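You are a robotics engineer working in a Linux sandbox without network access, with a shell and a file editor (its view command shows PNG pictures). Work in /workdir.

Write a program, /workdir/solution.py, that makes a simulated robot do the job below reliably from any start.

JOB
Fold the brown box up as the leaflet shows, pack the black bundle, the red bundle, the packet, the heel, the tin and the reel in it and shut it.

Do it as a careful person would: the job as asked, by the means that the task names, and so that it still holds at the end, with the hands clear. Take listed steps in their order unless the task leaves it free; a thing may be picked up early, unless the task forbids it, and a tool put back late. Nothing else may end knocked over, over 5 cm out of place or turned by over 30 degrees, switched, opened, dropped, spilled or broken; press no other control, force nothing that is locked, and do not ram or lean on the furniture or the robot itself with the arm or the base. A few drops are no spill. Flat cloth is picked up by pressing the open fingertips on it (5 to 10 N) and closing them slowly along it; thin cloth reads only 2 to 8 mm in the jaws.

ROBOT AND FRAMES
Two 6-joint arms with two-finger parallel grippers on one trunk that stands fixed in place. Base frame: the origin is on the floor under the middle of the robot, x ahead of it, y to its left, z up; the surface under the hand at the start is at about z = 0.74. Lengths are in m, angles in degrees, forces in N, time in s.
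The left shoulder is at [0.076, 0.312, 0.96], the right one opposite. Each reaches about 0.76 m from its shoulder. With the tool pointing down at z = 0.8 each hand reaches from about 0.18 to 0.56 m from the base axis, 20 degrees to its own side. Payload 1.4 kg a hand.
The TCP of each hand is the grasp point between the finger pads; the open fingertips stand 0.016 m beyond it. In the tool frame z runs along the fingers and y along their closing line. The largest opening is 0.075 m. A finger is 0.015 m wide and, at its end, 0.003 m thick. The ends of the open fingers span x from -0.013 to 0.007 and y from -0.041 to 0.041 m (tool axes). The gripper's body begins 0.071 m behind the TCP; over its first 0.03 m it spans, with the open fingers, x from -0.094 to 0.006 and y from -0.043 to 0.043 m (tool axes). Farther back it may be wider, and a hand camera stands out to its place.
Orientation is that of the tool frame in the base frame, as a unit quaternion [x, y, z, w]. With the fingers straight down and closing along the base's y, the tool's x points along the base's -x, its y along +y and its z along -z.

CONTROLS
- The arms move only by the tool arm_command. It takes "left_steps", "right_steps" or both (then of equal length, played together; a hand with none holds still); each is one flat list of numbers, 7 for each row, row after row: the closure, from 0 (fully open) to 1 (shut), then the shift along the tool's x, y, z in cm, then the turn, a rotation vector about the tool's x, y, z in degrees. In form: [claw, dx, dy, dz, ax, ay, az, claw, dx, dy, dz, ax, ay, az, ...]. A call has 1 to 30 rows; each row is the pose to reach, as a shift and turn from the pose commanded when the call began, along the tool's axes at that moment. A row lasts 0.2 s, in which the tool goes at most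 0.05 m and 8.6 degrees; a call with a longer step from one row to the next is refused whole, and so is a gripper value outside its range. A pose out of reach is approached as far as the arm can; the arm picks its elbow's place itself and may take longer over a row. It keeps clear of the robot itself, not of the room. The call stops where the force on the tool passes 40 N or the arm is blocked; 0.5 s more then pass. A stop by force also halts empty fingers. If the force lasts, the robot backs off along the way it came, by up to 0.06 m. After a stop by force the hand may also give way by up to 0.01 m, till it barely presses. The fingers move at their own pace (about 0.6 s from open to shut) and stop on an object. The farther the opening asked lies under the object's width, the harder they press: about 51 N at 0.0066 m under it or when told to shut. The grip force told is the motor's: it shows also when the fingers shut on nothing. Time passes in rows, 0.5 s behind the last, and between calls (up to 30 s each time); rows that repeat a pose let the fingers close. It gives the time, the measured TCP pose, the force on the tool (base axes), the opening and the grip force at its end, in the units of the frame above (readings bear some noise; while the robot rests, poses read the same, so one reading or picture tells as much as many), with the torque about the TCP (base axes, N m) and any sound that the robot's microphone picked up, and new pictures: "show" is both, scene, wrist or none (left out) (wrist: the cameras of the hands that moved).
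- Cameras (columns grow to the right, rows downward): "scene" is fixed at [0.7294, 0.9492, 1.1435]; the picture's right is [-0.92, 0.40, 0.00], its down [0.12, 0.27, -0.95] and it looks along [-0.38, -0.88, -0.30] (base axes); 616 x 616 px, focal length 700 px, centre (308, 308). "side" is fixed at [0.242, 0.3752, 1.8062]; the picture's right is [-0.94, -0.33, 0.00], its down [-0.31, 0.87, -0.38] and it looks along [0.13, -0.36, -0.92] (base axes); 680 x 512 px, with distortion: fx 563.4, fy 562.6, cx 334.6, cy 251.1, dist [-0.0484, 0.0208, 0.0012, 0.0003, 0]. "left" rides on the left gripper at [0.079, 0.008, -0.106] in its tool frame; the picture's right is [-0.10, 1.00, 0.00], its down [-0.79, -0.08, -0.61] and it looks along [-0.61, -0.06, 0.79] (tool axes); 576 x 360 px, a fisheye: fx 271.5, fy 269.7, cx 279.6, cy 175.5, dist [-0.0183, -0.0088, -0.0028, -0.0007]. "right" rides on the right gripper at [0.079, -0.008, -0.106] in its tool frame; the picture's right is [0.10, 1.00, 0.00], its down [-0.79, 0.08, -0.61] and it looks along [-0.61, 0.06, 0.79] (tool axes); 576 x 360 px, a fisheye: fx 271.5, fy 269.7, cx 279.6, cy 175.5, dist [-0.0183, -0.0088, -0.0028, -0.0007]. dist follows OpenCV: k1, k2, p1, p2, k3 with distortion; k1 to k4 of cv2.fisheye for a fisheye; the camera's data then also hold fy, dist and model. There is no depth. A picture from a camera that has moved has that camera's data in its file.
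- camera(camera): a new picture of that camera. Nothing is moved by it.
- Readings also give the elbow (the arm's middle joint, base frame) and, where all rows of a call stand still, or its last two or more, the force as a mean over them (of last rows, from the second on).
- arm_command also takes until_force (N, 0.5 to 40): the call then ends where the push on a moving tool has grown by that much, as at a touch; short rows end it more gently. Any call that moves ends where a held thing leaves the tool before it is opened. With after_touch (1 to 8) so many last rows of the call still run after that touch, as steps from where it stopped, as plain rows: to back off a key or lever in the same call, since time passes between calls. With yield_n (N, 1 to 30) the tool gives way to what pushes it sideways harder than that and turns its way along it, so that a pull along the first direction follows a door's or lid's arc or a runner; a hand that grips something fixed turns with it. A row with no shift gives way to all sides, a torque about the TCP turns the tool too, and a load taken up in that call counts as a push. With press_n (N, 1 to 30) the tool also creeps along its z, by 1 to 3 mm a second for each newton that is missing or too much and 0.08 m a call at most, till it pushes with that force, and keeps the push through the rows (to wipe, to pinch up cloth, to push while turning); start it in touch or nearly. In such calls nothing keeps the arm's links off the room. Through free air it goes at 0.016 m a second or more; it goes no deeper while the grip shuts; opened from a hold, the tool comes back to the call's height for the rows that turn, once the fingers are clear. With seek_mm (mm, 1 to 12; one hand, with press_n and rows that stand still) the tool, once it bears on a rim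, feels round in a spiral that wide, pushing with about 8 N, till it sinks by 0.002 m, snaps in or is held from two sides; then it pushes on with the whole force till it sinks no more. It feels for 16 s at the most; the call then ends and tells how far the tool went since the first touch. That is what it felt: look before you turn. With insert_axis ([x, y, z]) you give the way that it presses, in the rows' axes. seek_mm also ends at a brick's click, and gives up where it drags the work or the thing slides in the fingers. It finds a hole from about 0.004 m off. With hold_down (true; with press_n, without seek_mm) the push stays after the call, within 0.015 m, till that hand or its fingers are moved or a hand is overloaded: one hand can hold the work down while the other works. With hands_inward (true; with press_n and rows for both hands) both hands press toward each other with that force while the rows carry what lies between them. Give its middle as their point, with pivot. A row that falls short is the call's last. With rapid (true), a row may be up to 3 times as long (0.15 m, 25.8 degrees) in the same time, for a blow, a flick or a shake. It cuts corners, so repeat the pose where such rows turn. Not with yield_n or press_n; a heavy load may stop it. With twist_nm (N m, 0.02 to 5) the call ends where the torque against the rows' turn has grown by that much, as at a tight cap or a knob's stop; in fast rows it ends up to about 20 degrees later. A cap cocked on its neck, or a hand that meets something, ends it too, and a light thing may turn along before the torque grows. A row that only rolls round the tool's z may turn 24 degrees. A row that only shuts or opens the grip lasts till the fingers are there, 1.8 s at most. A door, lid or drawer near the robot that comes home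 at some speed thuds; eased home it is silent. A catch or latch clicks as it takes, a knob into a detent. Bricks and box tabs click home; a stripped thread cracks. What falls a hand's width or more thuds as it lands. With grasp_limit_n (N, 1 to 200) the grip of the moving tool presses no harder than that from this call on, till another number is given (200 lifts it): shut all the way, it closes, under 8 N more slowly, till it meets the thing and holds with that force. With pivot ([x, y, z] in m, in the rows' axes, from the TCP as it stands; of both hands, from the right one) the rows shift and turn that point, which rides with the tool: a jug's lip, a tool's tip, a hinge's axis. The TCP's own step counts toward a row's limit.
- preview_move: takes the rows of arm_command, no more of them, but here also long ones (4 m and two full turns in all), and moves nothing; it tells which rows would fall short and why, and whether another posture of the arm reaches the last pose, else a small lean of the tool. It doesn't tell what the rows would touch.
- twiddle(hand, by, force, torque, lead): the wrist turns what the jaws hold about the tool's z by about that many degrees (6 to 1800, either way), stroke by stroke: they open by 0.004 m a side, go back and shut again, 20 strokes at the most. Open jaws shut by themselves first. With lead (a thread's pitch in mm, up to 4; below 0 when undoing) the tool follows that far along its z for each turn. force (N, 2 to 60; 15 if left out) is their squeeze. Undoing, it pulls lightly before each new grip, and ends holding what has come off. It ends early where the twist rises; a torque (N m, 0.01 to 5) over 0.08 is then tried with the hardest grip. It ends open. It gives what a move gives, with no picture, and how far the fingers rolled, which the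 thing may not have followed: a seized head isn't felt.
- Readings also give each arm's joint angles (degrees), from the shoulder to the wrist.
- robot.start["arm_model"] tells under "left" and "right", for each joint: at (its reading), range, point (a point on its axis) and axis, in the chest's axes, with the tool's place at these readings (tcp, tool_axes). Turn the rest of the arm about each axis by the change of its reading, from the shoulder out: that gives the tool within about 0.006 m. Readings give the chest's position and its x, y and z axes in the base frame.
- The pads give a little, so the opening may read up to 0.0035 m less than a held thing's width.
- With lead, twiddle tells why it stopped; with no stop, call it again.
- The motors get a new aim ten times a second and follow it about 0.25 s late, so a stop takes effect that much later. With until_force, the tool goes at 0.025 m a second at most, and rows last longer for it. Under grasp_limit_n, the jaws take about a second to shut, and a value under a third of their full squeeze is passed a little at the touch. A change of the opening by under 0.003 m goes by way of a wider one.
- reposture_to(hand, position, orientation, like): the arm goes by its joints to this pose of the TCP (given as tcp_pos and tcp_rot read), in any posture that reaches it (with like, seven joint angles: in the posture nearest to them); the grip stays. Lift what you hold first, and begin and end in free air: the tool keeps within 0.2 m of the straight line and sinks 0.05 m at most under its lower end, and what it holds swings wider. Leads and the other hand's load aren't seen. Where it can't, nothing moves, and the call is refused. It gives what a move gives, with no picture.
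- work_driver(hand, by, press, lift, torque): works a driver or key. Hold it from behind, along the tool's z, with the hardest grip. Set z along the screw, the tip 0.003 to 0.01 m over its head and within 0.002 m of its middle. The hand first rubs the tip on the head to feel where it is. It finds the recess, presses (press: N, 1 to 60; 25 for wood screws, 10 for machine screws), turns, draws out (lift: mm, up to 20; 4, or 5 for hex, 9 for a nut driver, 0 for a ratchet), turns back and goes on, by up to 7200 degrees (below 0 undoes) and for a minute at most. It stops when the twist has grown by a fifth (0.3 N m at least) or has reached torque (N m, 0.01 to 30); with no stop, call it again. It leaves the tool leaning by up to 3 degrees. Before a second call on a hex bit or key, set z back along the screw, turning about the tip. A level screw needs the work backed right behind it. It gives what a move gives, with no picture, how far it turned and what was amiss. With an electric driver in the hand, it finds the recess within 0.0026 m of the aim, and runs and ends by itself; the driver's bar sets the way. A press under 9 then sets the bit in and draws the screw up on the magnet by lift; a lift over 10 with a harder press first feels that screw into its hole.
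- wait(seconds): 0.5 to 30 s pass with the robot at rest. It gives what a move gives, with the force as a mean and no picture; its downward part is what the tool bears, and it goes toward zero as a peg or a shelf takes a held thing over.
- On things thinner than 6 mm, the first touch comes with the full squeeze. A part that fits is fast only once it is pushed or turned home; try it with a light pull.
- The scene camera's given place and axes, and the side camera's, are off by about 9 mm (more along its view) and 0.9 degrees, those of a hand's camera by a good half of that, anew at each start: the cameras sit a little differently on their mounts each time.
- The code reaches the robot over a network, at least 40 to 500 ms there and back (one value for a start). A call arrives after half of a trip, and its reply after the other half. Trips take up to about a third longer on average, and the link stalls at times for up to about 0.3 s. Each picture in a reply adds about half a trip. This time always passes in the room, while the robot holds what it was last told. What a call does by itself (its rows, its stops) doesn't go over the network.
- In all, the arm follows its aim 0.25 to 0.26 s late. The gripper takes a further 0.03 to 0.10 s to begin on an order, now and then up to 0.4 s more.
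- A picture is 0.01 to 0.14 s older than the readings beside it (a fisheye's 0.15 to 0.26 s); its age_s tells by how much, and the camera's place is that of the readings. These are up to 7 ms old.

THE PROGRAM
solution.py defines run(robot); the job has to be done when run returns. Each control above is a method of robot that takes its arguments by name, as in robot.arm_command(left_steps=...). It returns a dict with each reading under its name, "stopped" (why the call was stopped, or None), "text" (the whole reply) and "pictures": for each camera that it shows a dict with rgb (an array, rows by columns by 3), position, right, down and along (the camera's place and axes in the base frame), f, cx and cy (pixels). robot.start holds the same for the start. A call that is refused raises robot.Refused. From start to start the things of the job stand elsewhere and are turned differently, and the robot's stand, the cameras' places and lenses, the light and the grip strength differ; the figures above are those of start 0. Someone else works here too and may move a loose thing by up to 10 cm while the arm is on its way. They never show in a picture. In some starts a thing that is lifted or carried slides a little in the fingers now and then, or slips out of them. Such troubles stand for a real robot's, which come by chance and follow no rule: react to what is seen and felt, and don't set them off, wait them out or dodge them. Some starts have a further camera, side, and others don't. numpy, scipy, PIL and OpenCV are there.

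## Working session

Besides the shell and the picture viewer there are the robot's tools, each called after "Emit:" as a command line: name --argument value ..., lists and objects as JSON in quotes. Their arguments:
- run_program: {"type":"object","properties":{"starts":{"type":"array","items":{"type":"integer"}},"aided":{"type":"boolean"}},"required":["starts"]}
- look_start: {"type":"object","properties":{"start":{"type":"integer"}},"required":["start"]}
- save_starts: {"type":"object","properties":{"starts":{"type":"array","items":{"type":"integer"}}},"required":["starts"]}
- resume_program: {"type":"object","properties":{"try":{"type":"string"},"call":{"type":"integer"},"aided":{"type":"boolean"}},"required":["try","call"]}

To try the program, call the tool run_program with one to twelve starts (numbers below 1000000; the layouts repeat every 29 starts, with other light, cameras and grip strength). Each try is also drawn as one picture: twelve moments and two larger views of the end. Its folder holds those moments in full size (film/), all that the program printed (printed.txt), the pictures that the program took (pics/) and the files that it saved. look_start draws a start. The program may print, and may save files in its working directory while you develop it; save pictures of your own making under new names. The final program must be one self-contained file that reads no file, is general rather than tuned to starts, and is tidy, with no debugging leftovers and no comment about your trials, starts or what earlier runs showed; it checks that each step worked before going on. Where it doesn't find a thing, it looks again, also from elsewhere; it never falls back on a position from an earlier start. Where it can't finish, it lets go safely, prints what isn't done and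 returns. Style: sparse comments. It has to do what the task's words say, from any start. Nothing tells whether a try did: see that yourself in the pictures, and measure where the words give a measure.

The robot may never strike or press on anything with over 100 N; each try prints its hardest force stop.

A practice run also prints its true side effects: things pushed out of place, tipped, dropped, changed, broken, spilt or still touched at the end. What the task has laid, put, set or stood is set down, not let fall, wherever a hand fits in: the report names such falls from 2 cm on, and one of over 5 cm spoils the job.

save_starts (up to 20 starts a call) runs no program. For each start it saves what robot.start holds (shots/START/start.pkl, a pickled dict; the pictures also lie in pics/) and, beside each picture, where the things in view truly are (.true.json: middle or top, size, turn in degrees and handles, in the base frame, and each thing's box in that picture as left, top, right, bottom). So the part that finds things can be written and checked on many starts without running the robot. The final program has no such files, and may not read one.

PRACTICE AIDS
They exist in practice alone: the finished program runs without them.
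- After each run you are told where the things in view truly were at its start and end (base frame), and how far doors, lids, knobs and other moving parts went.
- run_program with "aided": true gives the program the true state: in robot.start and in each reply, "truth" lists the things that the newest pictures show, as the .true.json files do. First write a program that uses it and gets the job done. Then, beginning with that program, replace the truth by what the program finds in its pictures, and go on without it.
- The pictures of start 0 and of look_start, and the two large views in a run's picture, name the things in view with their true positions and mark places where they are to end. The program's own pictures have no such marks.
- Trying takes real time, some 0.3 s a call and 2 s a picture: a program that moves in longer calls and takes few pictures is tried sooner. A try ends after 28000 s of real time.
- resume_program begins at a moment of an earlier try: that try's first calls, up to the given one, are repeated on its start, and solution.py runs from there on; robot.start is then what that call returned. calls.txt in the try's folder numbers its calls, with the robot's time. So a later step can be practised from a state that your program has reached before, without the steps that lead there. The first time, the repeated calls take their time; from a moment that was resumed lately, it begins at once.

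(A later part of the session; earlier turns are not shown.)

```bash
cd /workdir && cat src/f_things.py src/d_box.py && cat t/dbg.py t/x4.py t/ed.py
```

```text
# ---- seeing the things to pack

def oblong(length, width):
    return np.array([(1, 1), (1, -1), (-1, -1), (-1, 1)]) * [length / 2, width / 2]


def arc(radius, first=0, last=340):
    a = np.radians(np.arange(first, last + 1, 20))
    return radius * np.c_[np.cos(a), -np.sin(a)]


def coloured(picture, hue, spread, least):
    stray = np.abs(wrap(picture.hue - hue))
    return ramp(stray, spread + 3, spread - 3) * ramp(picture.saturation, 0.85 * least, 1.15 * least)


class Thing:
    """A thing's look: hue, its spread and the least saturation; the outline and heights of the coloured part; a white
    patch on top; the turn after which it looks the same. It is gripped across its y, where it is `width` wide."""

    def __init__(self, name, colour, outline, heights, width, period, patch=None):
        self.name, self.colour, self.width, self.period, self.height = name, colour, width, period, heights[-1]
        self.outline, outline = outline, between(np.r_[outline, outline[:1]], max(1, 24 // len(outline)))
        self.body = np.array([(*p, z) for p in outline for z in heights[:2]])
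        self.patch = None if patch is None else np.array([(*p, self.height) for p in patch])
        self.radius = np.linalg.norm(outline, axis=1).max()
        self.jaws = np.array([(x, s * (width / 2 + y), 0) for x in (-24, -14, -4, 7) for y in (3, 11) for s in (1, -1)])

    def mask(self, picture):
        """From 0 to 1, how much each pixel has this thing's colour."""
        if self.colour:
            return coloured(picture, *self.colour)
        around = np.percentile(picture.light[::4, ::4][picture.free[::4, ::4] > 0], 75)
        return ramp(around - picture.light, 0.7, 1.0) * ramp(picture.saturation, 0.3, 0.22)

    def drawn(self, picture, T, corner, size):
        """The pixels of a window that the coloured part covers when the thing stands at T."""
        image = np.zeros((2 * size[1], 2 * size[0]), np.uint8)
        for points, value in ((self.body, 255), (self.patch, 0)):
            if points is not None:
                px = 2 * (picture.project(apply(T, points)) - corner) + 0.5
                cv2.fillConvexPoly(image, cv2.convexHull(np.int32(px * 16)), value, cv2.LINE_8, 4)
        return cv2.resize(image, tuple(size), interpolation=cv2.INTER_AREA) / np.float32(255)

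    def fit(self, picture, mask, strips, place, level):
        """Slides and turns the thing over its colour: its pose, how well the two overlap, how many pixels show."""
        reach = picture.project(np.c_[arc(self.radius + 35) + place, np.full(18, level + self.height / 2)])
        corner = np.maximum(reach.min(0), 0).astype(int)
        size = np.minimum(reach.max(0), mask.shape[::-1]).astype(int) - corner
        if size.min() < 6:
            return None, 0, 0
        window = np.s_[corner[1]:corner[1] + size[1], corner[0]:corner[0] + size[0]]
        free = picture.free[window]
        colour = np.maximum(mask[window], strips[window]) * free
        vote = 2.4 * colour - free

        def standing(v):
            return pose([*v[:2], level], rot(Z, v[2]))

        def score(v):
            return (self.drawn(picture, standing(v), corner, size) * vote).sum()

        best, view = [], unit(place - picture.T[:2, 3])
        for yaw in np.arange(0, max(self.period, 1), 45):
            v = max((np.array([*place + ahead * view, yaw]) for ahead in range(0, 19, 3)), key=score)
            now = score(v)
            for step in (8, 4, 2, 1, 0.5):
                moves = step * np.diag([1, 1, 57 / self.radius])[:3 if self.period else 2]
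                for _ in range(6):
                    value, move = max(((score(v + m), m) for m in (*moves, *-moves)), key=lambda pair: pair[0])
                    if value <= now:
                        break
                    now, v = value, v + move
                if best and step == 4 and now < 0.8 * max(best)[0]:
                    break
            best.append((now, *v))
        T = standing(max(best)[1:])
        drawn = self.drawn(picture, T, corner, size)
        near = cv2.dilate(drawn, np.ones((int(size.min() / 5) | 1,) * 2))
        shown = (drawn * free).sum()
        overlap = (drawn * colour).sum() / (shown + ((near - drawn) * colour).sum() + 1)
        if "bundle" in self.name:
            overlap *= ramp(min((drawn * part[window]).sum() for part in (mask, strips * (1 - mask))) / (shown + 1), 0, 0.06)
        return T, overlap, shown * ramp(shown / (drawn.sum() + 1), 0.3, 1)

    def find(self, picture, allowed, level=TABLE):
        """Where the thing may be in a picture: pose, overlap and pixels for each blob of its colour and size."""
        mask = self.mask(picture)
        strips = coloured(picture, *PINK) * ramp(picture.saturation, 0.45, 0.35) * ("bundle" in self.name)
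        blobs = cv2.morphologyEx(np.uint8(np.maximum(mask, strips) * picture.free > 0.5), cv2.MORPH_CLOSE, np.ones((7, 7)))
        count, labels, stats, middles = cv2.connectedComponentsWithStats(blobs)
        own, pink = (np.bincount(labels.ravel(), part.ravel()) / (stats[:, 4] + 1) for part in (mask, strips))
        likely = (np.arange(count) > 0) & (own > 0.2) & (pink >= 0.03 * ("bundle" in self.name))
        out = []
        for area, middle in zip(stats[likely, 4], middles[likely]):
            p = picture.on_level(middle, level + 0.7 * self.height)
            usual = (self.radius * picture.f[0] / np.linalg.norm(p - picture.T[:3, 3])) ** 2
            if area > 30 and 0.1 < area / usual < 7 and allowed(p):
                out.append(self.fit(picture, mask, strips, p[:2], level))
        return [found for found in out if found[1] > 0.3]


TABLE_HALF = 320
PINK = (-12, 20, 0.12)
BUNDLE = mirrored([(-51, 10), (33, 16.5), (53, 16.5)])
THINGS = {thing.name: thing for thing in (
    Thing("black bundle", None, BUNDLE, (1, 19), 31.5, 360),
    Thing("red bundle", (8, 25, 0.45), BUNDLE, (1, 19), 31.5, 360),
    Thing("packet", (-148, 28, 0.25), oblong(58, 40), (0, 22), 40, 180, oblong(47, 27)),
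    Thing("heel", (-50, 14, 0.44), np.r_[arc(25, 90, 270) - [1, 0], [(26, 24), (26, -24)]], (0, 22), 48, 360),
    Thing("tin", (-78, 14, 0.55), arc(24), (12, 20), 46, 0),
    Thing("reel", (137, 28, 0.35), arc(16), (2, 28, 30), 33, 0, arc(17.5)))}


def find_thing(thing, pictures, allowed, least=0.5):
    """The pose that most of the pictures agree on, or None."""
    found = [f for picture in pictures for f in thing.find(picture, allowed) if f[1] > least and f[2] > 20]
    weights = np.array([overlap ** 4 * np.sqrt(pixels) for _, overlap, pixels in found])
    places = np.array([T[:3, 3] for T, _, _ in found])
    support = [weights[np.linalg.norm(places - p, axis=1) < 25].sum() + w for p, w in zip(places, weights)]
    return found[np.argmax(support)][0] if found else None


def table_middle(pictures, near):
    """The y of the table's middle, from its two sides."""
    ys = np.arange(-160, 161, 4.0) + near
    grid = np.stack(np.meshgrid(np.arange(280, 440, 8), np.arange(8, 45, 6), TABLE), -1).reshape(-1, 3)
    total = np.zeros(len(ys))
    for picture in pictures:
        bright = np.percentile(picture.light[picture.free > 0], 80)
        plain = np.float32(ramp(picture.light - bright, -0.9, -0.4) * ramp(picture.saturation, 0.16, 0.08))
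        for side in (1, -1):
            inner, outer = (picture.project(grid * [1, s * side, 1] + np.outer(ys + side * TABLE_HALF, Y)[:, None])
                            for s in (-1, 1))
            shown = sample(picture.free, inner) * sample(picture.free, outer)
            total += ((sample(plain, inner) - sample(plain, outer)) * shown).sum(1)
    return ys[total.argmax()]


# ---- the box as hinged panels: parent, a point of the crease, its axis, outline on the flat blank

def mirrored(half):
    return half + [(x, -y) for x, y in half[::-1]]


PANELS = {
    "bottom": (None, None, None, mirrored([(-79, 106.5), (79, 106.5)])),
    "front": ("bottom", (-79, 0), Y, mirrored([(-128.2, 107), (-79, 107)])),
    "top": ("front", (-128.2, 0), Y, mirrored([(-134.8, 103), (-128.2, 103)])),
    "inner": ("top", (-134.8, 0), Y, mirrored([(-181.4, 100.4), (-134.8, 103)])),
    "back": ("bottom", (79, 0), -Y, mirrored([(79, 106.5), (128.3, 106.5)])),
    "lid": ("back", (128.3, 0), -Y, mirrored([(128.3, 102.1), (277, 102.1)])),
    "flap": ("lid", (277, 0), -Y, mirrored([(277, 97.8), (318.7, 85.3)])),
}
for _hand, _s in SIDE.items():
    for _part, _parent, _at, _axis, _outline in (
            ("side", "bottom", (0, 106.5), _s * X, [(-76, 106.5), (-76, 155.7), (76, 155.7), (76, 106.5)]),
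            ("front ear", _hand + " side", (-75.7, 0), Y,
             [(-134.7, 109.3), (-134.7, 144), (-114, 153.7), (-76, 153.7), (-76, 109.3)]),
            ("back ear", _hand + " side", (75.7, 0), -Y,
             [(76, 109.7), (76, 153.8), (112, 153.8), (131.9, 144), (131.9, 109.7)]),
            ("wing", "lid", (0, 102.1), _s * X,
             [(134, 102.1), (142, 117), (158, 131.4), (181, 143.5), (255.5, 143.5), (270, 102.1)])):
        PANELS[f"{_hand} {_part}"] = (_parent, (_at[0], _s * _at[1]), _axis, [(x, _s * y) for x, y in _outline][::_s])
HINGES = list(PANELS)[1:]
MID = 1.5                                               # half the card's thickness


def frames(angles):
    """For each panel, the motion from its place on the flat blank to its place at these fold angles."""
    out = {"bottom": np.eye(4)}
    for name in HINGES:
        parent, at, axis, _ = PANELS[name]
        out[name] = out[parent] @ about(np.array([*at, MID]), axis, angles.get(name, 0.0))
    return out


def depth_in(outline, P):
    """How far points lie inside a convex, clockwise outline."""
    O = np.array(outline, float)
    E = unit(np.roll(O, -1, 0) - O)
    return (E[:, 1] * (P[..., None, 0] - O[:, 0]) - E[:, 0] * (P[..., None, 1] - O[:, 1])).min(-1)


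def finger_points():
    """The skin of the shut fingers in the tool frame."""
    out = []
    for z in np.arange(15.0, -60, -1.5):
        flare = np.interp(-z, [-15, -9.5, 2, 22, 43, 55, 60], [-3, -8, -17, -30, -50, -75, -94])
        half = np.interp(-z, [-15, -12, 0, 12, 20, 50, 70], [2.7, 3.1, 5.3, 7.4, 10.5, 23, 25])
        out += [(x, s * half * np.interp(x, [-94, 7], [0.5, 1]), z) for x in np.linspace(7, flare, 8) for s in (1, -1)]
    return np.array(out)


FINGERS = finger_points()

import pickle, time as _time
_print = print
def print(*a):
    line = ' '.join(map(str, a))
    if 'OFFLINE' in globals() or line.startswith(('OOPS', 'calls', 'END')): _print(line)
    if 'OFFLINE' not in globals(): open('log.txt', 'a').write(line + '\n')
np.set_printoptions(precision=1, suppress=True, linewidth=190)
SHORT = lambda n: n.replace('brown box ', '').replace('right ', 'R').replace('left ', 'L').replace('front ', 'f').replace('back ', 'b').replace('lid ', 'l').replace(' ', '')
KEY = lambda n: (lambda k: {'front wall': 'front', 'wall top': 'top', 'inner wall': 'inner', 'back wall': 'back', 'lid flap': 'flap'}.get(k, k))(n.replace('brown box ', '').replace('lid wing', 'wing'))
D = dict(calls=0, reply={}, shots=[], t0=_time.time(), pics=0)
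_call = Rig.call
def _call2(self, control, **a):
    r = _call(self, control, **a); D['calls'] += 1; D['reply'] = r
    if control != 'camera': open('replies.txt', 'a').write(f"#{D['calls']} {control} " + ' | '.join(l for l in r['text'].split('\n') if not l.startswith(('chest', 'left_elbow', 'right_elbow', 'truth')) and 'torque' not in l and '_rot' not in l)[:1200] + '\n')
    if control == 'reposture_to': print('   RESYNC', D['calls'], a['hand'])
    if control == 'wait':
        if r['stopped']: print('   WAITSTOP', r['stopped'])
        status('   waited', ('side', 'ear') if not self.clicks else ('wing', 'lid', 'back wall', 'flap'))
    for l in r['text'].split('\n'):
        if 'heard' in l: print('   SOUND', D['calls'], l[:120])
    return r
Rig.call = _call2
_picture = Rig.picture
def _picture2(self, name):
    p = _picture(self, name); r = D['reply']; D['pics'] += 1
    p.call = D['calls']; p.truth = {t['name']: t for t in r.get('truth', [])}
    D['shots'].append(dict(call=D['calls'], hand=name, T=p.T, q=p.q, way=p.way, gap=p.gap, truth=p.truth, told=self.hands[name].told, data={k: v for k, v in r['pictures'][name].items() if k != 'rgb'}, hands={h: (H.T, H.gap) for h, H in self.hands.items()}))
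    return p
Rig.picture = _picture2
_send = Rig.send
def _send2(self, rows, *a):
    r = _send(self, rows, *a); short = [l for l in r['text'].split('\n') if 'out of reach' in l]
    if r['stopped'] or short: print('   STOP', D['calls'], list(rows[0]), str(r['stopped'] or short[0][58:])[:80], *[(self.hands[n].tip - [0, 0, TABLE]).round() for n in rows[0]]); return r
    for n in rows[0]:
        H = self.hands[n]; d = apart(H.sent, H.told)
        if np.linalg.norm(H.push) < 0.5 and (d[0] > 24 or d[1] > 7) and len(rows) < 30: print('   OFF', D['calls'], n, '%.0f mm %.1f deg' % d, H.q, H.force)
    return r
Rig.send = _send2
def finish():
    pickle.dump(D['shots'], open('shots.pkl', 'wb'))
    print('calls', D['calls'], 'pics', D['pics'], 'real %.0f' % (_time.time() - D['t0']), 'cpu %.0f' % _time.process_time(), 'start', _time.strftime('%H:%M:%S', _time.gmtime(D['t0'])))
def true_box(tr):
    b = tr.get('brown box')
    if not b: return None
    R = rot(Z, b['yaw'] + 90)
    if b['tilt'] > 2: return pose(np.array(b['centre']) * 1000, R @ rot(Y, -b['tilt'])) @ pose(-1.2 * Z)
    return on_table(b['centre'][0] * 1000, b['centre'][1] * 1000, b['yaw'] + 90)
TR = {}
def status(tag='', keys=None):
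    tr = {t['name']: t for t in D['reply'].get('truth', [])}; b = tr.get('brown box')
    print(f"#{D['calls']}", tag, b and f"({b['centre'][0]*1000:.0f},{b['centre'][1]*1000:.0f}) y{b['yaw']+90:.0f} t{b['tilt']}", ' '.join(f"{SHORT(KEY(n))}={t['now']:.0f}" for n, t in tr.items() if 'now' in t and abs(t['now']) > 2.5 and (keys is None or any(k in KEY(n) for k in keys))))
_look = Worker.look
def _look2(self, *a, **k):
    import sys
    n0 = len(D['shots']); prior = (self.box, dict(self.angles), dict(self.doubt))
    s = _look(self, *a, **k); tr = {}
    for p in s.pictures: tr.update(p.truth)
    for sh in D['shots'][n0:]: sh.update(look=(n0, prior, k), by=sys._getframe(1).f_code.co_name, cal={h: (H.mount, H.arm.error, self.white[h]) for h, H in self.hands.items()})
    B = true_box(tr); e = ''
    if B is not None:
        D.setdefault('M', self.box @ inv(B)); E = inv(D['M'] @ B) @ self.box
        e = f"box err {E[:3,3].round().astype(int).tolist()} {heading(E[:3,0]):.0f}"
    A = {KEY(n): t['now'] for n, t in tr.items() if 'now' in t}
    print(f"#{D['calls']} look {sys._getframe(1).f_code.co_name} {''.join(p.hand[0] for p in s.pictures)} n{s.matched} s{s.share:.2f} {e}", ' '.join(f"{SHORT(n)}={A[n]:.0f}({self.angles[n]-A[n]:+.0f}{'?'*int(s.doubt[n]>4)})" for n in HINGES if n in A and (abs(self.angles[n] - A[n]) > 4 or prior[2][n] > 6)))
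    return s
Worker.look = _look2
def trace(cls, *names, keys=None):
    for n in names:
        def wrapped(self, *a, _f=getattr(cls, n), _n=n, **k):
            try: r = _f(self, *a, **k)
            except Failed as e: status(f'!! {_n} {e}'); raise
            status(f"{_n} {' '.join(str(x) for x in a if isinstance(x, str))} g{self.hands['left'].gap:.1f}/{self.hands['right'].gap:.1f}", keys); return r
        setattr(cls, n, wrapped)
def save(j, name):
    r = j.rig.robot; j.rig.robot = None; pickle.dump(({k: v for k, v in vars(j).items() if k not in ('rig', 'hands')}, j.rig.clicks, {h: ({k: v for k, v in vars(H).items() if k != 'arm'}, vars(H.arm)) for h, H in j.hands.items()}, D.get('M')), open(name + '.pkl', 'wb')); j.rig.robot = r
    print('== saved', name, 'at call', D['calls'], 't', D['reply'].get('time_s'))
def restore(cls, robot, path):
    import glob
    a, clicks, hands, D['M'] = pickle.load(open(glob.glob(f'/workdir/runs/{path}.pkl')[0], 'rb'))
    j = cls.__new__(cls); vars(j).update(a); j.rig = Rig.__new__(Rig); j.rig.robot, j.rig.clicks, j.rig.still = robot, clicks, False; j.hands = j.rig.hands = {}
    for h, (u, v) in hands.items():
        H = Hand.__new__(Hand); vars(H).update(u); H.arm = Arm.__new__(Arm); vars(H.arm).update(v); j.hands[h] = H; q = H.q; H.read(robot.start)
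        if np.abs(q - H.q).max() > 2: print('restore mismatch', h, H.q - q)
    return j
def oops(e):
    import traceback
    print('OOPS', repr(e)[:200], [f'{f.name}:{f.lineno}' for f in traceback.extract_tb(e.__traceback__) if f.name != 'wrapped'][-6:])
def snap(j, *cams):
    for c in cams: j.rig.call('camera', camera=c)
def tru(n): return next((t for t in D['reply'].get('truth', []) if KEY(t['name']) == n), {})
def see(j, *names):
    got = {}
    for c in ('side', 'scene', 'left', 'right'):
        if all(n in got for n in names): break
        try: j.rig.call('camera', camera=c)
        except Exception: continue
        got.update({KEY(t['name']): t.get('now') for t in D['reply'].get('truth', [])})
    return [got.get(n) for n in names]
def watch_push(every=4):
    po = Worker.push_over
    def po2(s, hand, panel, spot, *a, **k):
        go = Worker.go; par = PANELS[panel][0]
        def go2(s, h, *st, **k):
            for i in range(0, len(st), every):
                go(s, h, *st[i:i + every], **k); e, w = see(s, panel, par); H = s.hands[h]
                F = frames({**s.angles, panel: e or 0, par: w or 0})[panel]; L = apply(inv(s.frame(h) @ F), H.tip) * MIRROR[h]
                print('     ', SHORT(panel), e, 'wall', w, 'tip on blank', L, 'lag', s.frame(h)[:3, :3].T @ (H.tip - apply(H.goal, TIP)), 'F %.1f' % np.linalg.norm(H.push))
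        Worker.go = go2
        try: po(s, hand, panel, spot, *a, **k)
        finally: Worker.go = go
    Worker.push_over = po2
import sys
trace(Packer,'slide_blank','drag','pick','set_down',keys=())
trace(Folder,'pinch_ear','push_over',keys=('side','ear'))
trace(Folder,'take_wall','raise_front','roll_front','latch_front',keys=('front','top','inner','back','side'))
trace(Folder,'back_up','take_edge','carry','take_front',keys=('back','lid','wing','flap'))
trace(Job,'lower_lid','bend_flap','tuck_flap','press_lid',keys=('back wall','lid','flap'))
def _T(*n): return ' '.join(f"{SHORT(k)}={tru(k).get('now',np.nan):.0f}" for k in n)
_go=Worker.go
def _go2(s,h,*st,**k):
    _go(s,h,*st,**k);f=sys._getframe(1)
    if f.f_code.co_name=='roll_front' and 'aim' in f.f_locals:
        H=s.hands[h];print('     roll aim',int(f.f_locals['aim']),'F %.1f'%f.f_locals['force'],s.where(h,TIP+Y*H.gap/2)[::2],_T('front','top','inner','left side','left front ear','right front ear'))
Worker.go=_go2
_at=Worker.attempt
def _at2(s,h,*st,**k):
    r=_at(s,h,*st,**k)
    if sys._getframe(1).f_code.co_name=='latch_front': print('     latch',s.where(h)[::2],'gap %.1f'%s.hands[h].gap,'grip',D['reply'].get(h+'_grasp_force'),'F %.0f'%s.hands[h].push[2],_T('front','top','inner'))
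    return r
Worker.attempt=_at2
_fo=Job.follow
def _fo2(s,**l):
    _fo(s,**l);b=tru('brown box');print('     fol',' '.join(f"{h[0]} {s.load[h]:.1f} {s.where(h).round().astype(int)}{(MIRROR[h]*apply(inv(s.frame(h))@l[h][0],TIP))[::2].round().astype(int)}" for h in l),_T('back','lid','flap'),b and np.round(np.array(b['centre'][:2])*1000))
Job.follow=_fo2
_pk=Packer.pack
_gl=Packer.glance
def _gl2(s,h,n):
    r=_gl(s,h,n);D['seen']=r and apply(inv(s.box),s.places[n][:3,3]).round();return r
Packer.glance=_gl2
def _pk2(s,n):
    _pk(s,n);t=tru(n);B=true_box({u['name']:u for u in D['reply'].get('truth',[])})
    print('  packed',n,'in_box',n not in s.loose,'seen',D['seen'],'true',t and B is not None and (apply(inv(B),np.array(t['centre'])*1000).round(),t['tilt']))
Packer.pack=_pk2
_rec=Packer.recover
def _rec2(s):
    e=sys.exc_info()[1]
    if e is not None:
        import traceback;print('  RECOVER',D['calls'],str(e)[:90],[f.name for f in traceback.extract_tb(e.__traceback__) if f.name not in('wrapped','_go2')][-6:]);D['rec']=D.get('rec',0)+1
        if D['rec']>MAXREC: raise RuntimeError('too many')
    _rec(s)
Packer.recover=_rec2
MAXREC=5
def stages(j,first='a'):
    try:
        if first<='a':
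            j.prepare();print('home',j.home[:2,3],'middle',j.middle,'edge %.0f'%j.edge,{n:T is not None and apply(inv(j.home),T[:3,3])[:2].round().tolist() for n,T in j.places.items()});save(j,'a')
        if first<='b': j.fold();save(j,'h')
        if first<='h': j.fill();save(j,'p')
        j.close();j.rig.call('camera',camera='scene');print('END ok',_T('back','lid','flap'))
    except Exception as e: oops(e)
    finish()
def run(robot): stages(Job(robot))
def sub(path, a, b, n=1):
    path='/workdir/'+path;s=open(path).read(); assert s.count(a)>=1,(path,a); open(path,'w').write(s.replace(a,b) if n==0 else s.replace(a,b,n))
def cut(path, a, b, new):
    path='/workdir/'+path;s=open(path).read(); i=s.index(a); j=s.index(b,i) if b else len(s); open(path,'w').write(s[:i]+new+s[j:])
G,H,I,J='src/g_moves.py','src/h_fold.py','src/i_pack.py','src/j_job.py'
```

```bash
cd /workdir; cat t/g.sh; cat last.sh; cat t/d3.py | head -80
```

```text
g () 
{ 
    grep -E "^#($2) " runs/$1/replies.txt | python3 -c "
import sys,re
for l in sys.stdin:
    g=lambda k:(re.search(k+r': ([^|]*)',l) or [0,''])[1].strip()
    h='$3'
    print(l.split()[0],g('time_s'),g(h+'_tcp_pos'),g(h+'_force'),'gap',g(h+'_finger_gap'),g(h+'_grasp_force'),(re.search('(stopped[^|]{0,170}|heard[^|]*)',l) or [''])[0])
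"
}
#!/bin/bash
cd /workdir; date +%H:%M; n=$(ls runs | tail -1 | cut -c1-3)
for d in runs/${n}_*${2}; do echo "== $d"; grep -vE "${3:-zzzz}" $d/log.txt | sed 's/np.float64//g; s/\(\.[0-9]\)[0-9]\{6,\}/\1/g' | tail -${1:-60} | cut -c1-190; done
exec(open('/workdir/t/off.py').read())
import inspect
class _R:
    class Refused(Exception): pass
    start=ST
def _send(self,rows,*a):
    for n in rows[0]:
        H=self.hands[n];H.sent=rows[-1][n][0];H.q=H.aim;H.gap=max(2,75*(1-H.claw))
    return dict(stopped=None,text='')
Rig.send=_send;Rig.wait=Rig.resync=Rig.call=Rig.picture=Worker.look=Folder.check_grip=lambda s,*a,**k:None
def _lk(s,*a,**k):
    if inspect.stack(0)[1].function=='bend_flap' and s.angles['flap']==95: s.angles['flap']=100
Worker.look=_lk
_at=Worker.attempt
def fake(s,h,*a,**k):
    r=_at(s,h,*a,**k)
    if a[0].gap in (39,30) and a[0].push.any(): s.hands[h].gap=42
    return r
Worker.attempt=fake
_rows=Hand.rows;W={}
def rows(s,step):
    f=[x.function for x in inspect.stack(0)[3:8] if x.function not in('go','move','attempt','<module>','<listcomp>','fake','both','follow')];k=s.name[0]+':'+'<'.join(f[:2])
    try: o=_rows(s,step)
    except Failed: W[k]=(-99,0);s.aim=s.aim;return [(s.sent,s.claw)]
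    m=np.minimum(s.aim-s.arm.low,s.arm.high-s.aim);m[1]+=10
    if m.min()<W.get(k,(6,))[0]: W[k]=(int(m.min()),int(m.argmin()))
    return o
Hand.rows=rows
Packer.glance=lambda *a:True;Packer.locate=lambda s,*a:s.places.update(dict.fromkeys(SLOTS));Worker.picture=lambda *a:None
def pick(s,h,n): s.hands[h].gap=30;return 4
Packer.pick=pick
_rec=Packer.recover
def rec(s):
    import traceback;e=sys.exc_info()[1];print('  rec',e,[f.name for f in traceback.extract_tb(e.__traceback__)][-4:]);_rec(s)
Packer.recover=rec
LF=Folder.latch_front
for hx,hy in eval(sys.argv[1]):
    W.clear();j=Job(_R());j.box=j.home=on_table(hx,hy);j.park();j.edge=200;j.middle=0
    Folder.latch_front=lambda s,h,f=LF:(setattr(s.rig,'clicks',2),f(s,h))
    j.places={n:on_table(x,np.sign(SLOTS[n][1])*230) for n,x in zip(SLOTS,(720,320,480,320,700,480))}
    for f in (j.fold,j.fill,j.close):
        try: f()
        except Failed as e: print('FAILED',f.__name__,e)
    print(hx,hy,{k:v for k,v in W.items() if 'park' not in k})
```

```bash
cd /workdir && for s in 1 13 20; do echo == $s; grep -v "^     " runs/088_start$s/log.txt | tail -22 | cut -c1-170; done
```

```text
== 1
   STOP 643 ['right']  row 13 (row 13: the arm would meet the robot's body; short by 0.009 m and 0.0 d [289. -11.  68.]
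#643 !! lower_lid the left arm cannot reach [553. 221. 845.] (389,-11) y23 t0 top=80 front=90 inner=99 Lfear=90 Rfear=90 Lside=89 Rside=89 Lbear=98
#643 !! tuck_flap the left arm cannot reach [553. 221. 845.] (389,-11) y23 t0 top=80 front=90 inner=99 Lfear=90 Rfear=90 Lside=89 Rside=89 Lbear=98
  RECOVER 643 the left arm cannot reach [553. 221. 845.] ['lower_lid', 'travel', 'go', 'move', 'plan', 'rows']
   RESYNC 649 right
#651 look ensure lr n158 s0.96 box err [-1, 0, 0] 0 top=80(+7) Lbear=98(+7) Rfear=90(-6)
#653 look shut lr n157 s0.96 box err [-1, 1, 0] 0 top=80(+7) Lbear=98(+7) Rfear=90(-6)
   STOP 654 ['right']  row 13 (row 13: the arm would meet the robot's body; short by 0.009 m and 0.0 d [289. -11.  68.]
#654 !! lower_lid the left arm cannot reach [552. 223. 845.] (389,-11) y23 t0 top=80 front=90 inner=99 Lfear=90 Rfear=90 Lside=89 Rside=89 Lbear=98
#654 !! tuck_flap the left arm cannot reach [552. 223. 845.] (389,-11) y23 t0 top=80 front=90 inner=99 Lfear=90 Rfear=90 Lside=89 Rside=89 Lbear=98
  RECOVER 654 the left arm cannot reach [552. 223. 845.] ['lower_lid', 'travel', 'go', 'move', 'plan', 'rows']
   RESYNC 660 right
#662 look ensure lr n157 s0.96 box err [-1, 0, 0] 0 top=80(+7) Lbear=98(+7) Rfear=90(-6)
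#664 look shut lr n158 s0.97 box err [-1, 0, 0] 0 top=80(+7) Lbear=98(+8) Rfear=90(-6)
   STOP 665 ['right']  row 15 (row 15: the arm would meet the robot's body; short by 0.011 m and 0.0 d [291. -13.  46.]
#665 !! lower_lid the left arm cannot reach [552. 223. 845.] (389,-11) y23 t0 top=80 front=90 inner=99 Lfear=90 Rfear=90 Lside=89 Rside=89 Lbear=98
#665 !! tuck_flap the left arm cannot reach [552. 223. 845.] (389,-11) y23 t0 top=80 front=90 inner=99 Lfear=90 Rfear=90 Lside=89 Rside=89 Lbear=98
  RECOVER 665 the left arm cannot reach [552. 223. 845.] ['lower_lid', 'travel', 'go', 'move', 'plan', 'rows']
   RESYNC 671 right
#673 look ensure lr n157 s0.98 box err [-1, 0, 0] 0 top=80(+7) Lbear=98(+8) Rfear=90(-6)
OOPS Failed('the lid does not stay shut') ['stages:2202', 'close:2029', 'ensure:1942']
calls 673 pics 227 real 1331 cpu 152 start 04:51:37
== 13
   STOP 555 ['right']  row 13 (row 13: the arm would meet the robot's body; short by 0.012 m and 0.0 d [290.  -4.  70.]
#555 !! lower_lid the left arm cannot reach [546. 232. 850.] (389,6) y26 t0 top=82 front=90 inner=97 Lfear=90 Rfear=90 Lside=89 Rside=90 Lbear=94
#555 !! tuck_flap the left arm cannot reach [546. 232. 850.] (389,6) y26 t0 top=82 front=90 inner=97 Lfear=90 Rfear=90 Lside=89 Rside=90 Lbear=94
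  RECOVER 555 the left arm cannot reach [546. 232. 850.] ['lower_lid', 'travel', 'go', 'move', 'plan', 'rows']
   RESYNC 561 right
#563 look ensure lr n158 s0.95 box err [-1, 0, 0] -0 top=82(+4) Lfear=90(-5) Lbear=94(+10) Rfear=90(-6)
#565 look shut lr n162 s0.96 box err [-2, 0, 0] -0 top=82(+4) Lfear=90(-5) Lbear=94(+10) Rfear=90(-7)
   STOP 566 ['right']  row 13 (row 13: the arm would meet the robot's body; short by 0.014 m and 0.0 d [290.  -5.  73.]
#566 !! lower_lid the left arm cannot reach [546. 232. 849.] (389,6) y26 t0 top=82 front=90 inner=97 Lfear=90 Rfear=90 Lside=89 Rside=90 Lbear=94
#566 !! tuck_flap the left arm cannot reach [546. 232. 849.] (389,6) y26 t0 top=82 front=90 inner=97 Lfear=90 Rfear=90 Lside=89 Rside=90 Lbear=94
  RECOVER 566 the left arm cannot reach [546. 232. 849.] ['lower_lid', 'travel', 'go', 'move', 'plan', 'rows']
   RESYNC 572 right
#574 look ensure lr n162 s0.95 box err [-2, 1, 0] -0 top=82(+4) Lfear=90(-5) Lbear=94(+10) Rfear=90(-6)
#576 look shut lr n162 s0.95 box err [-2, 1, 0] -0 top=82(+4) Lfear=90(-5) Lbear=94(+10) Rfear=90(-6)
   STOP 577 ['right']  row 13 (row 13: the arm would meet the robot's body; short by 0.014 m and 0.0 d [290.  -4.  74.]
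#577 !! lower_lid the left arm cannot reach [545. 232. 849.] (389,6) y26 t0 top=82 front=90 inner=97 Lfear=90 Rfear=90 Lside=89 Rside=90 Lbear=94
#577 !! tuck_flap the left arm cannot reach [545. 232. 849.] (389,6) y26 t0 top=82 front=90 inner=97 Lfear=90 Rfear=90 Lside=89 Rside=90 Lbear=94
  RECOVER 577 the left arm cannot reach [545. 232. 849.] ['lower_lid', 'travel', 'go', 'move', 'plan', 'rows']
   RESYNC 583 right
#585 look ensure lr n163 s0.96 box err [-1, 1, 0] -0 top=82(+4) Lfear=90(-5) Lbear=94(+9) Rfear=90(-6)
OOPS Failed('the lid does not stay shut') ['stages:2202', 'close:2029', 'ensure:1942']
calls 585 pics 209 real 1203 cpu 137 start 04:51:09
== 20
   STOP 646 ['right']  row 14 (row 14: the arm would meet the robot's body; short by 0.011 m and 0.0 d [290. -18.  70.]
#646 !! lower_lid the left arm cannot reach [550. 211. 850.] (386,-17) y23 t0 top=79 front=90 inner=100 Lfear=90 Rfear=90 Lside=89 Rside=89 Lbear=97
#646 !! tuck_flap the left arm cannot reach [550. 211. 850.] (386,-17) y23 t0 top=79 front=90 inner=100 Lfear=90 Rfear=90 Lside=89 Rside=89 Lbear=97
  RECOVER 646 the left arm cannot reach [550. 211. 850.] ['lower_lid', 'travel', 'go', 'move', 'plan', 'rows']
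   RESYNC 652 right
#654 look ensure lr n160 s0.97 box err [-1, 0, 0] -0 top=79(+8) Lbear=97(+8) Rfear=90(-7)
#656 look shut lr n158 s0.96 box err [-1, 0, 0] -0 top=79(+8) Lbear=97(+8) Rfear=90(-7)
   STOP 657 ['right']  row 13 (row 13: the arm would meet the robot's body; short by 0.009 m and 0.0 d [290. -19.  68.]
#657 !! lower_lid the left arm cannot reach [551. 211. 850.] (386,-17) y23 t0 top=79 front=90 inner=100 Lfear=90 Rfear=90 Lside=89 Rside=89 Lbear=97
#657 !! tuck_flap the left arm cannot reach [551. 211. 850.] (386,-17) y23 t0 top=79 front=90 inner=100 Lfear=90 Rfear=90 Lside=89 Rside=89 Lbear=97
  RECOVER 657 the left arm cannot reach [551. 211. 850.] ['lower_lid', 'travel', 'go', 'move', 'plan', 'rows']
   RESYNC 663 right
#665 look ensure lr n159 s0.97 box err [-2, 0, 0] -0 top=79(+8) Lbear=97(+9) Rfear=90(-7)
#667 look shut lr n160 s0.98 box err [-1, 0, 0] -0 top=79(+8) Lbear=97(+9) Rfear=90(-7)
   STOP 668 ['right']  row 13 (row 13: the arm would meet the robot's body; short by 0.009 m and 0.0 d [291. -20.  68.]
#668 !! lower_lid the left arm cannot reach [550. 211. 850.] (386,-17) y23 t0 top=79 front=90 inner=100 Lfear=90 Rfear=90 Lside=89 Rside=89 Lbear=97
#668 !! tuck_flap the left arm cannot reach [550. 211. 850.] (386,-17) y23 t0 top=79 front=90 inner=100 Lfear=90 Rfear=90 Lside=89 Rside=89 Lbear=97
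  RECOVER 668 the left arm cannot reach [550. 211. 850.] ['lower_lid', 'travel', 'go', 'move', 'plan', 'rows']
   RESYNC 674 right
#676 look ensure lr n158 s0.97 box err [-2, 0, 0] -0 top=79(+8) Lbear=97(+9) Rfear=90(-7)
OOPS Failed('the lid does not stay shut') ['stages:2202', 'close:2029', 'ensure:1942']
calls 676 pics 228 real 1332 cpu 154 start 04:51:34
```

```bash
cd /workdir && grep -n "saved p" runs/088_start4/log.txt; sed -n '/saved p/,$p' runs/088_start4/log.txt | cut -c1-170
```

```text
148:== saved p at call 550 t None
== saved p at call 550 t None
#552 look shut lr n149 s0.96 box err [-3, 1, 0] -0 top=78(+4) Lbear=92(-5) Rfear=90(-6)
#555 look take_front lr n140 s0.95 box err [-4, -2, 0] -1 top=78(+4) Lfear=90(-4) Rfear=90(-6)
#558 look take_front lr n116 s0.92 box err [-3, -1, 0] -0 top=78(+4) inner=102(-5) Lfear=90(-4) Rfear=90(-6)
#558 take_front right g74.6/8.6 (394,-9) y21 t0 Rbear=91 back=21
#565 look ensure lr n147 s0.97 box err [-2, 1, 0] -0 top=78(+5) Lfear=90(-4) Rfear=90(-6)
     fol l 0.7 [182  78  75][185  81] r 0.2 [-86 -44  34][-84  35] back=nan lid=25 flap=74 [410.  -1.]
     fol l 0.6 [159  73  92][162  97] r 0.4 [-85 -41  34][-84  35] back=nan lid=29 flap=nan [411.  -3.]
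     fol l 0.6 [132  68 105][133 109] r 0.4 [-84 -41  36][-84  35] back=nan lid=33 flap=nan [411.  -4.]
     fol l 0.6 [112  63 109][112 113] r 0.3 [-83 -43  36][-84  35] back=nan lid=36 flap=nan [411.  -4.]
     fol l 0.7 [ 97  60 109][ 96 113] r 0.8 [-88 -37  33][-84  35] back=nan lid=39 flap=74 [411.  -4.]
     fol l 0.6 [ 81  56 107][ 81 109] r 0.7 [-83 -38  36][-84  35] back=70 lid=42 flap=nan [411.  -4.]
     fol l 0.7 [ 70  53 100][ 68 103] r 0.6 [-83 -39  36][-84  35] back=76 lid=44 flap=nan [411.  -4.]
     fol l 1.1 [61 48 95][57 95] r 0.4 [-83 -39  37][-84  35] back=82 lid=46 flap=nan [411.  -4.]
     fol l 1.3 [58 48 89][54 90] r 0.8 [-87 -37  32][-84  35] back=86 lid=46 flap=nan [411.  -4.]
     fol l 1.4 [54 47 85][51 87] r 0.5 [-82 -38  37][-84  35] back=90 lid=46 flap=nan [411.  -4.]
     fol l 1.7 [52 47 84][47 84] r 0.8 [-87 -39  34][-84  35] back=90 lid=49 flap=nan [411.  -4.]
     fol l 1.9 [49 46 80][44 81] r 0.7 [-83 -39  36][-84  35] back=90 lid=53 flap=nan [411.  -4.]
     fol l 2.2 [48 46 79][42 80] r 0.6 [-83 -39  36][-84  35] back=nan lid=55 flap=74 [411.  -4.]
     fol l 2.5 [46 46 77][41 79] r 0.9 [-87 -36  32][-84  35] back=nan lid=57 flap=74 [411.  -4.]
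     fol l 2.9 [46 45 78][40 78] r 0.7 [-83 -40  36][-84  35] back=nan lid=59 flap=74 [411.  -4.]
     fol l 3.1 [44 46 75][39 76] r 0.5 [-82 -39  37][-84  35] back=nan lid=61 flap=74 [411.  -4.]
     fol l 2.8 [45 46 74][43 78] r 0.0 [-107  -37   44][-104   45] back=nan lid=62 flap=74 [411.  -4.]
     fol l 2.8 [45 46 76][43 78] r 0.0 [-107  -38  106][-108  104] back=90 lid=61 flap=74 [411.  -4.]
#586 lower_lid  g0.0/0.0 (411,-4) y27 t0 flap=74 lid=61
#588 look bend_flap lr n74 s0.95 box err [1, 0, 0] -0 top=78(+5) lid=61(-1) Lbear=92(-6)
     fol l 2.3 [42 51 73][43 77] r 0.0 [-83 -41 107][-81 110] back=91 lid=63 flap=74 [411.  -4.]
#591 look bend_flap lr n67 s0.92 box err [0, -1, 0] 0 top=78(+5) Lbear=92(-6)
     fol l 2.0 [42 51 75][43 77] r 0.0 [-86 -40 101][-84 102] back=91 lid=63 flap=74 [410.  -5.]
#594 look bend_flap lr n68 s0.93 box err [0, -1, 0] 0 top=78(+5) Lbear=92(-7)
     fol l 2.0 [43 50 73][41 75] r 0.5 [-80 -41  95][-77  97] back=90 lid=64 flap=74 [410.  -5.]
     fol l 2.3 [43 50 73][41 75] r 0.9 [-77 -41  93][-74  96] back=90 lid=64 flap=81 [410.  -5.]
     fol l 2.7 [43 50 73][41 75] r 1.1 [-72 -41  92][-70  95] back=nan lid=64 flap=90 [410.  -5.]
     fol l 3.1 [43 49 74][41 75] r 1.4 [-68 -41  92][-65  95] back=nan lid=63 flap=99 [410.  -5.]
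     fol l 3.5 [42 50 73][41 75] r 2.3 [-66 -41  91][-61  95] back=nan lid=64 flap=102 [410.  -5.]
#601 look bend_flap lr n68 s0.92 box err [-1, -2, 0] -0 top=78(+5) flap=102(+1) Lfear=90(-6) Lbear=92(-8)
#601 bend_flap  g0.0/0.0 (410,-5) y27 t0 flap=102 lid=64
     fol l 3.5 [44 50 71][39 72] r 2.5 [-66 -38  81][-64  84] back=nan lid=67 flap=105 [410.  -5.]
     fol l 3.5 [43 50 68][39 70] r 2.5 [-66 -39  76][-66  78] back=nan lid=69 flap=107 [411.  -5.]
     fol l 3.5 [43 50 67][38 69] r 2.3 [-66 -38  71][-66  73] back=nan lid=72 flap=107 [411.  -5.]
     fol l 3.5 [43 50 65][37 67] r 2.2 [-66 -37  66][-67  68] back=nan lid=74 flap=107 [411.  -5.]
     fol l 3.5 [42 50 63][37 66] r 2.1 [-67 -38  61][-68  62] back=nan lid=77 flap=106 [411.  -5.]
     fol l 3.5 [43 49 61][36 64] r 2.0 [-67 -38  57][-68  57] back=nan lid=81 flap=103 [411.  -5.]
     fol l 3.5 [43 49 60][36 62] r 1.9 [-67 -37  51][-68  51] back=nan lid=84 flap=102 [411.  -5.]
     fol l 3.5 [43 50 60][35 61] r 1.7 [-67 -38  49][-68  49] back=nan lid=85 flap=104 [411.  -5.]
     fol l 3.5 [42 49 60][35 61] r 0.0 [-80 -41  57][-80  56] back=nan lid=86 flap=91 [410.  -6.]
     fol l 3.5 [42 49 56][35 58] r 0.0 [-100  -39   89][-100   88] back=87 lid=90 flap=90 [410.  -6.]
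     fol l 3.5 [42 49 55][34 56] r 0.0 [-103  -37   84][-100   88] back=87 lid=91 flap=89 [410.  -6.]
#615 tuck_flap  g0.0/0.0 (410,-6) y27 t0 flap=88
#619 look shut lr n143 s0.97 box err [1, 1, 0] -0 top=78(+5) Lbear=90(-5) Rfear=90(-7)
     fol r 0.0 [-51  58  66][-50  68] back=nan lid=91 flap=88 [410.  -6.]
     fol r 0.3 [-51  57  56][-50  55] back=nan lid=92 flap=88 [410.  -6.]
     fol r 0.6 [-52  57  49][-50  48] back=nan lid=94 flap=86 [410.  -6.]
     fol r 1.6 [-52  58  48][-50  44] back=nan lid=95 flap=85 [410.  -6.]
     fol r 3.2 [-51  57  48][-50  42] back=nan lid=95 flap=85 [410.  -6.]
     fol r 4.7 [-52  58  48][-50  42] back=nan lid=95 flap=85 [410.  -6.]
#627    waited (410,-5) y27 t0 flap=85 Rwing=90 lid=95
#629    waited (410,-5) y27 t0 lid=95 flap=85 Rwing=90
#629 press_lid  g74.6/0.3 (410,-5) y27 t0 lid=95 flap=85
#632 look ensure lr n140 s0.97 box err [1, -1, 0] 0 top=78(+5) Lbear=89(-5) Rfear=90(-6)
END ok back=nan lid=nan flap=nan
calls 633 pics 214 real 1315 cpu 139 start 04:52:04
```

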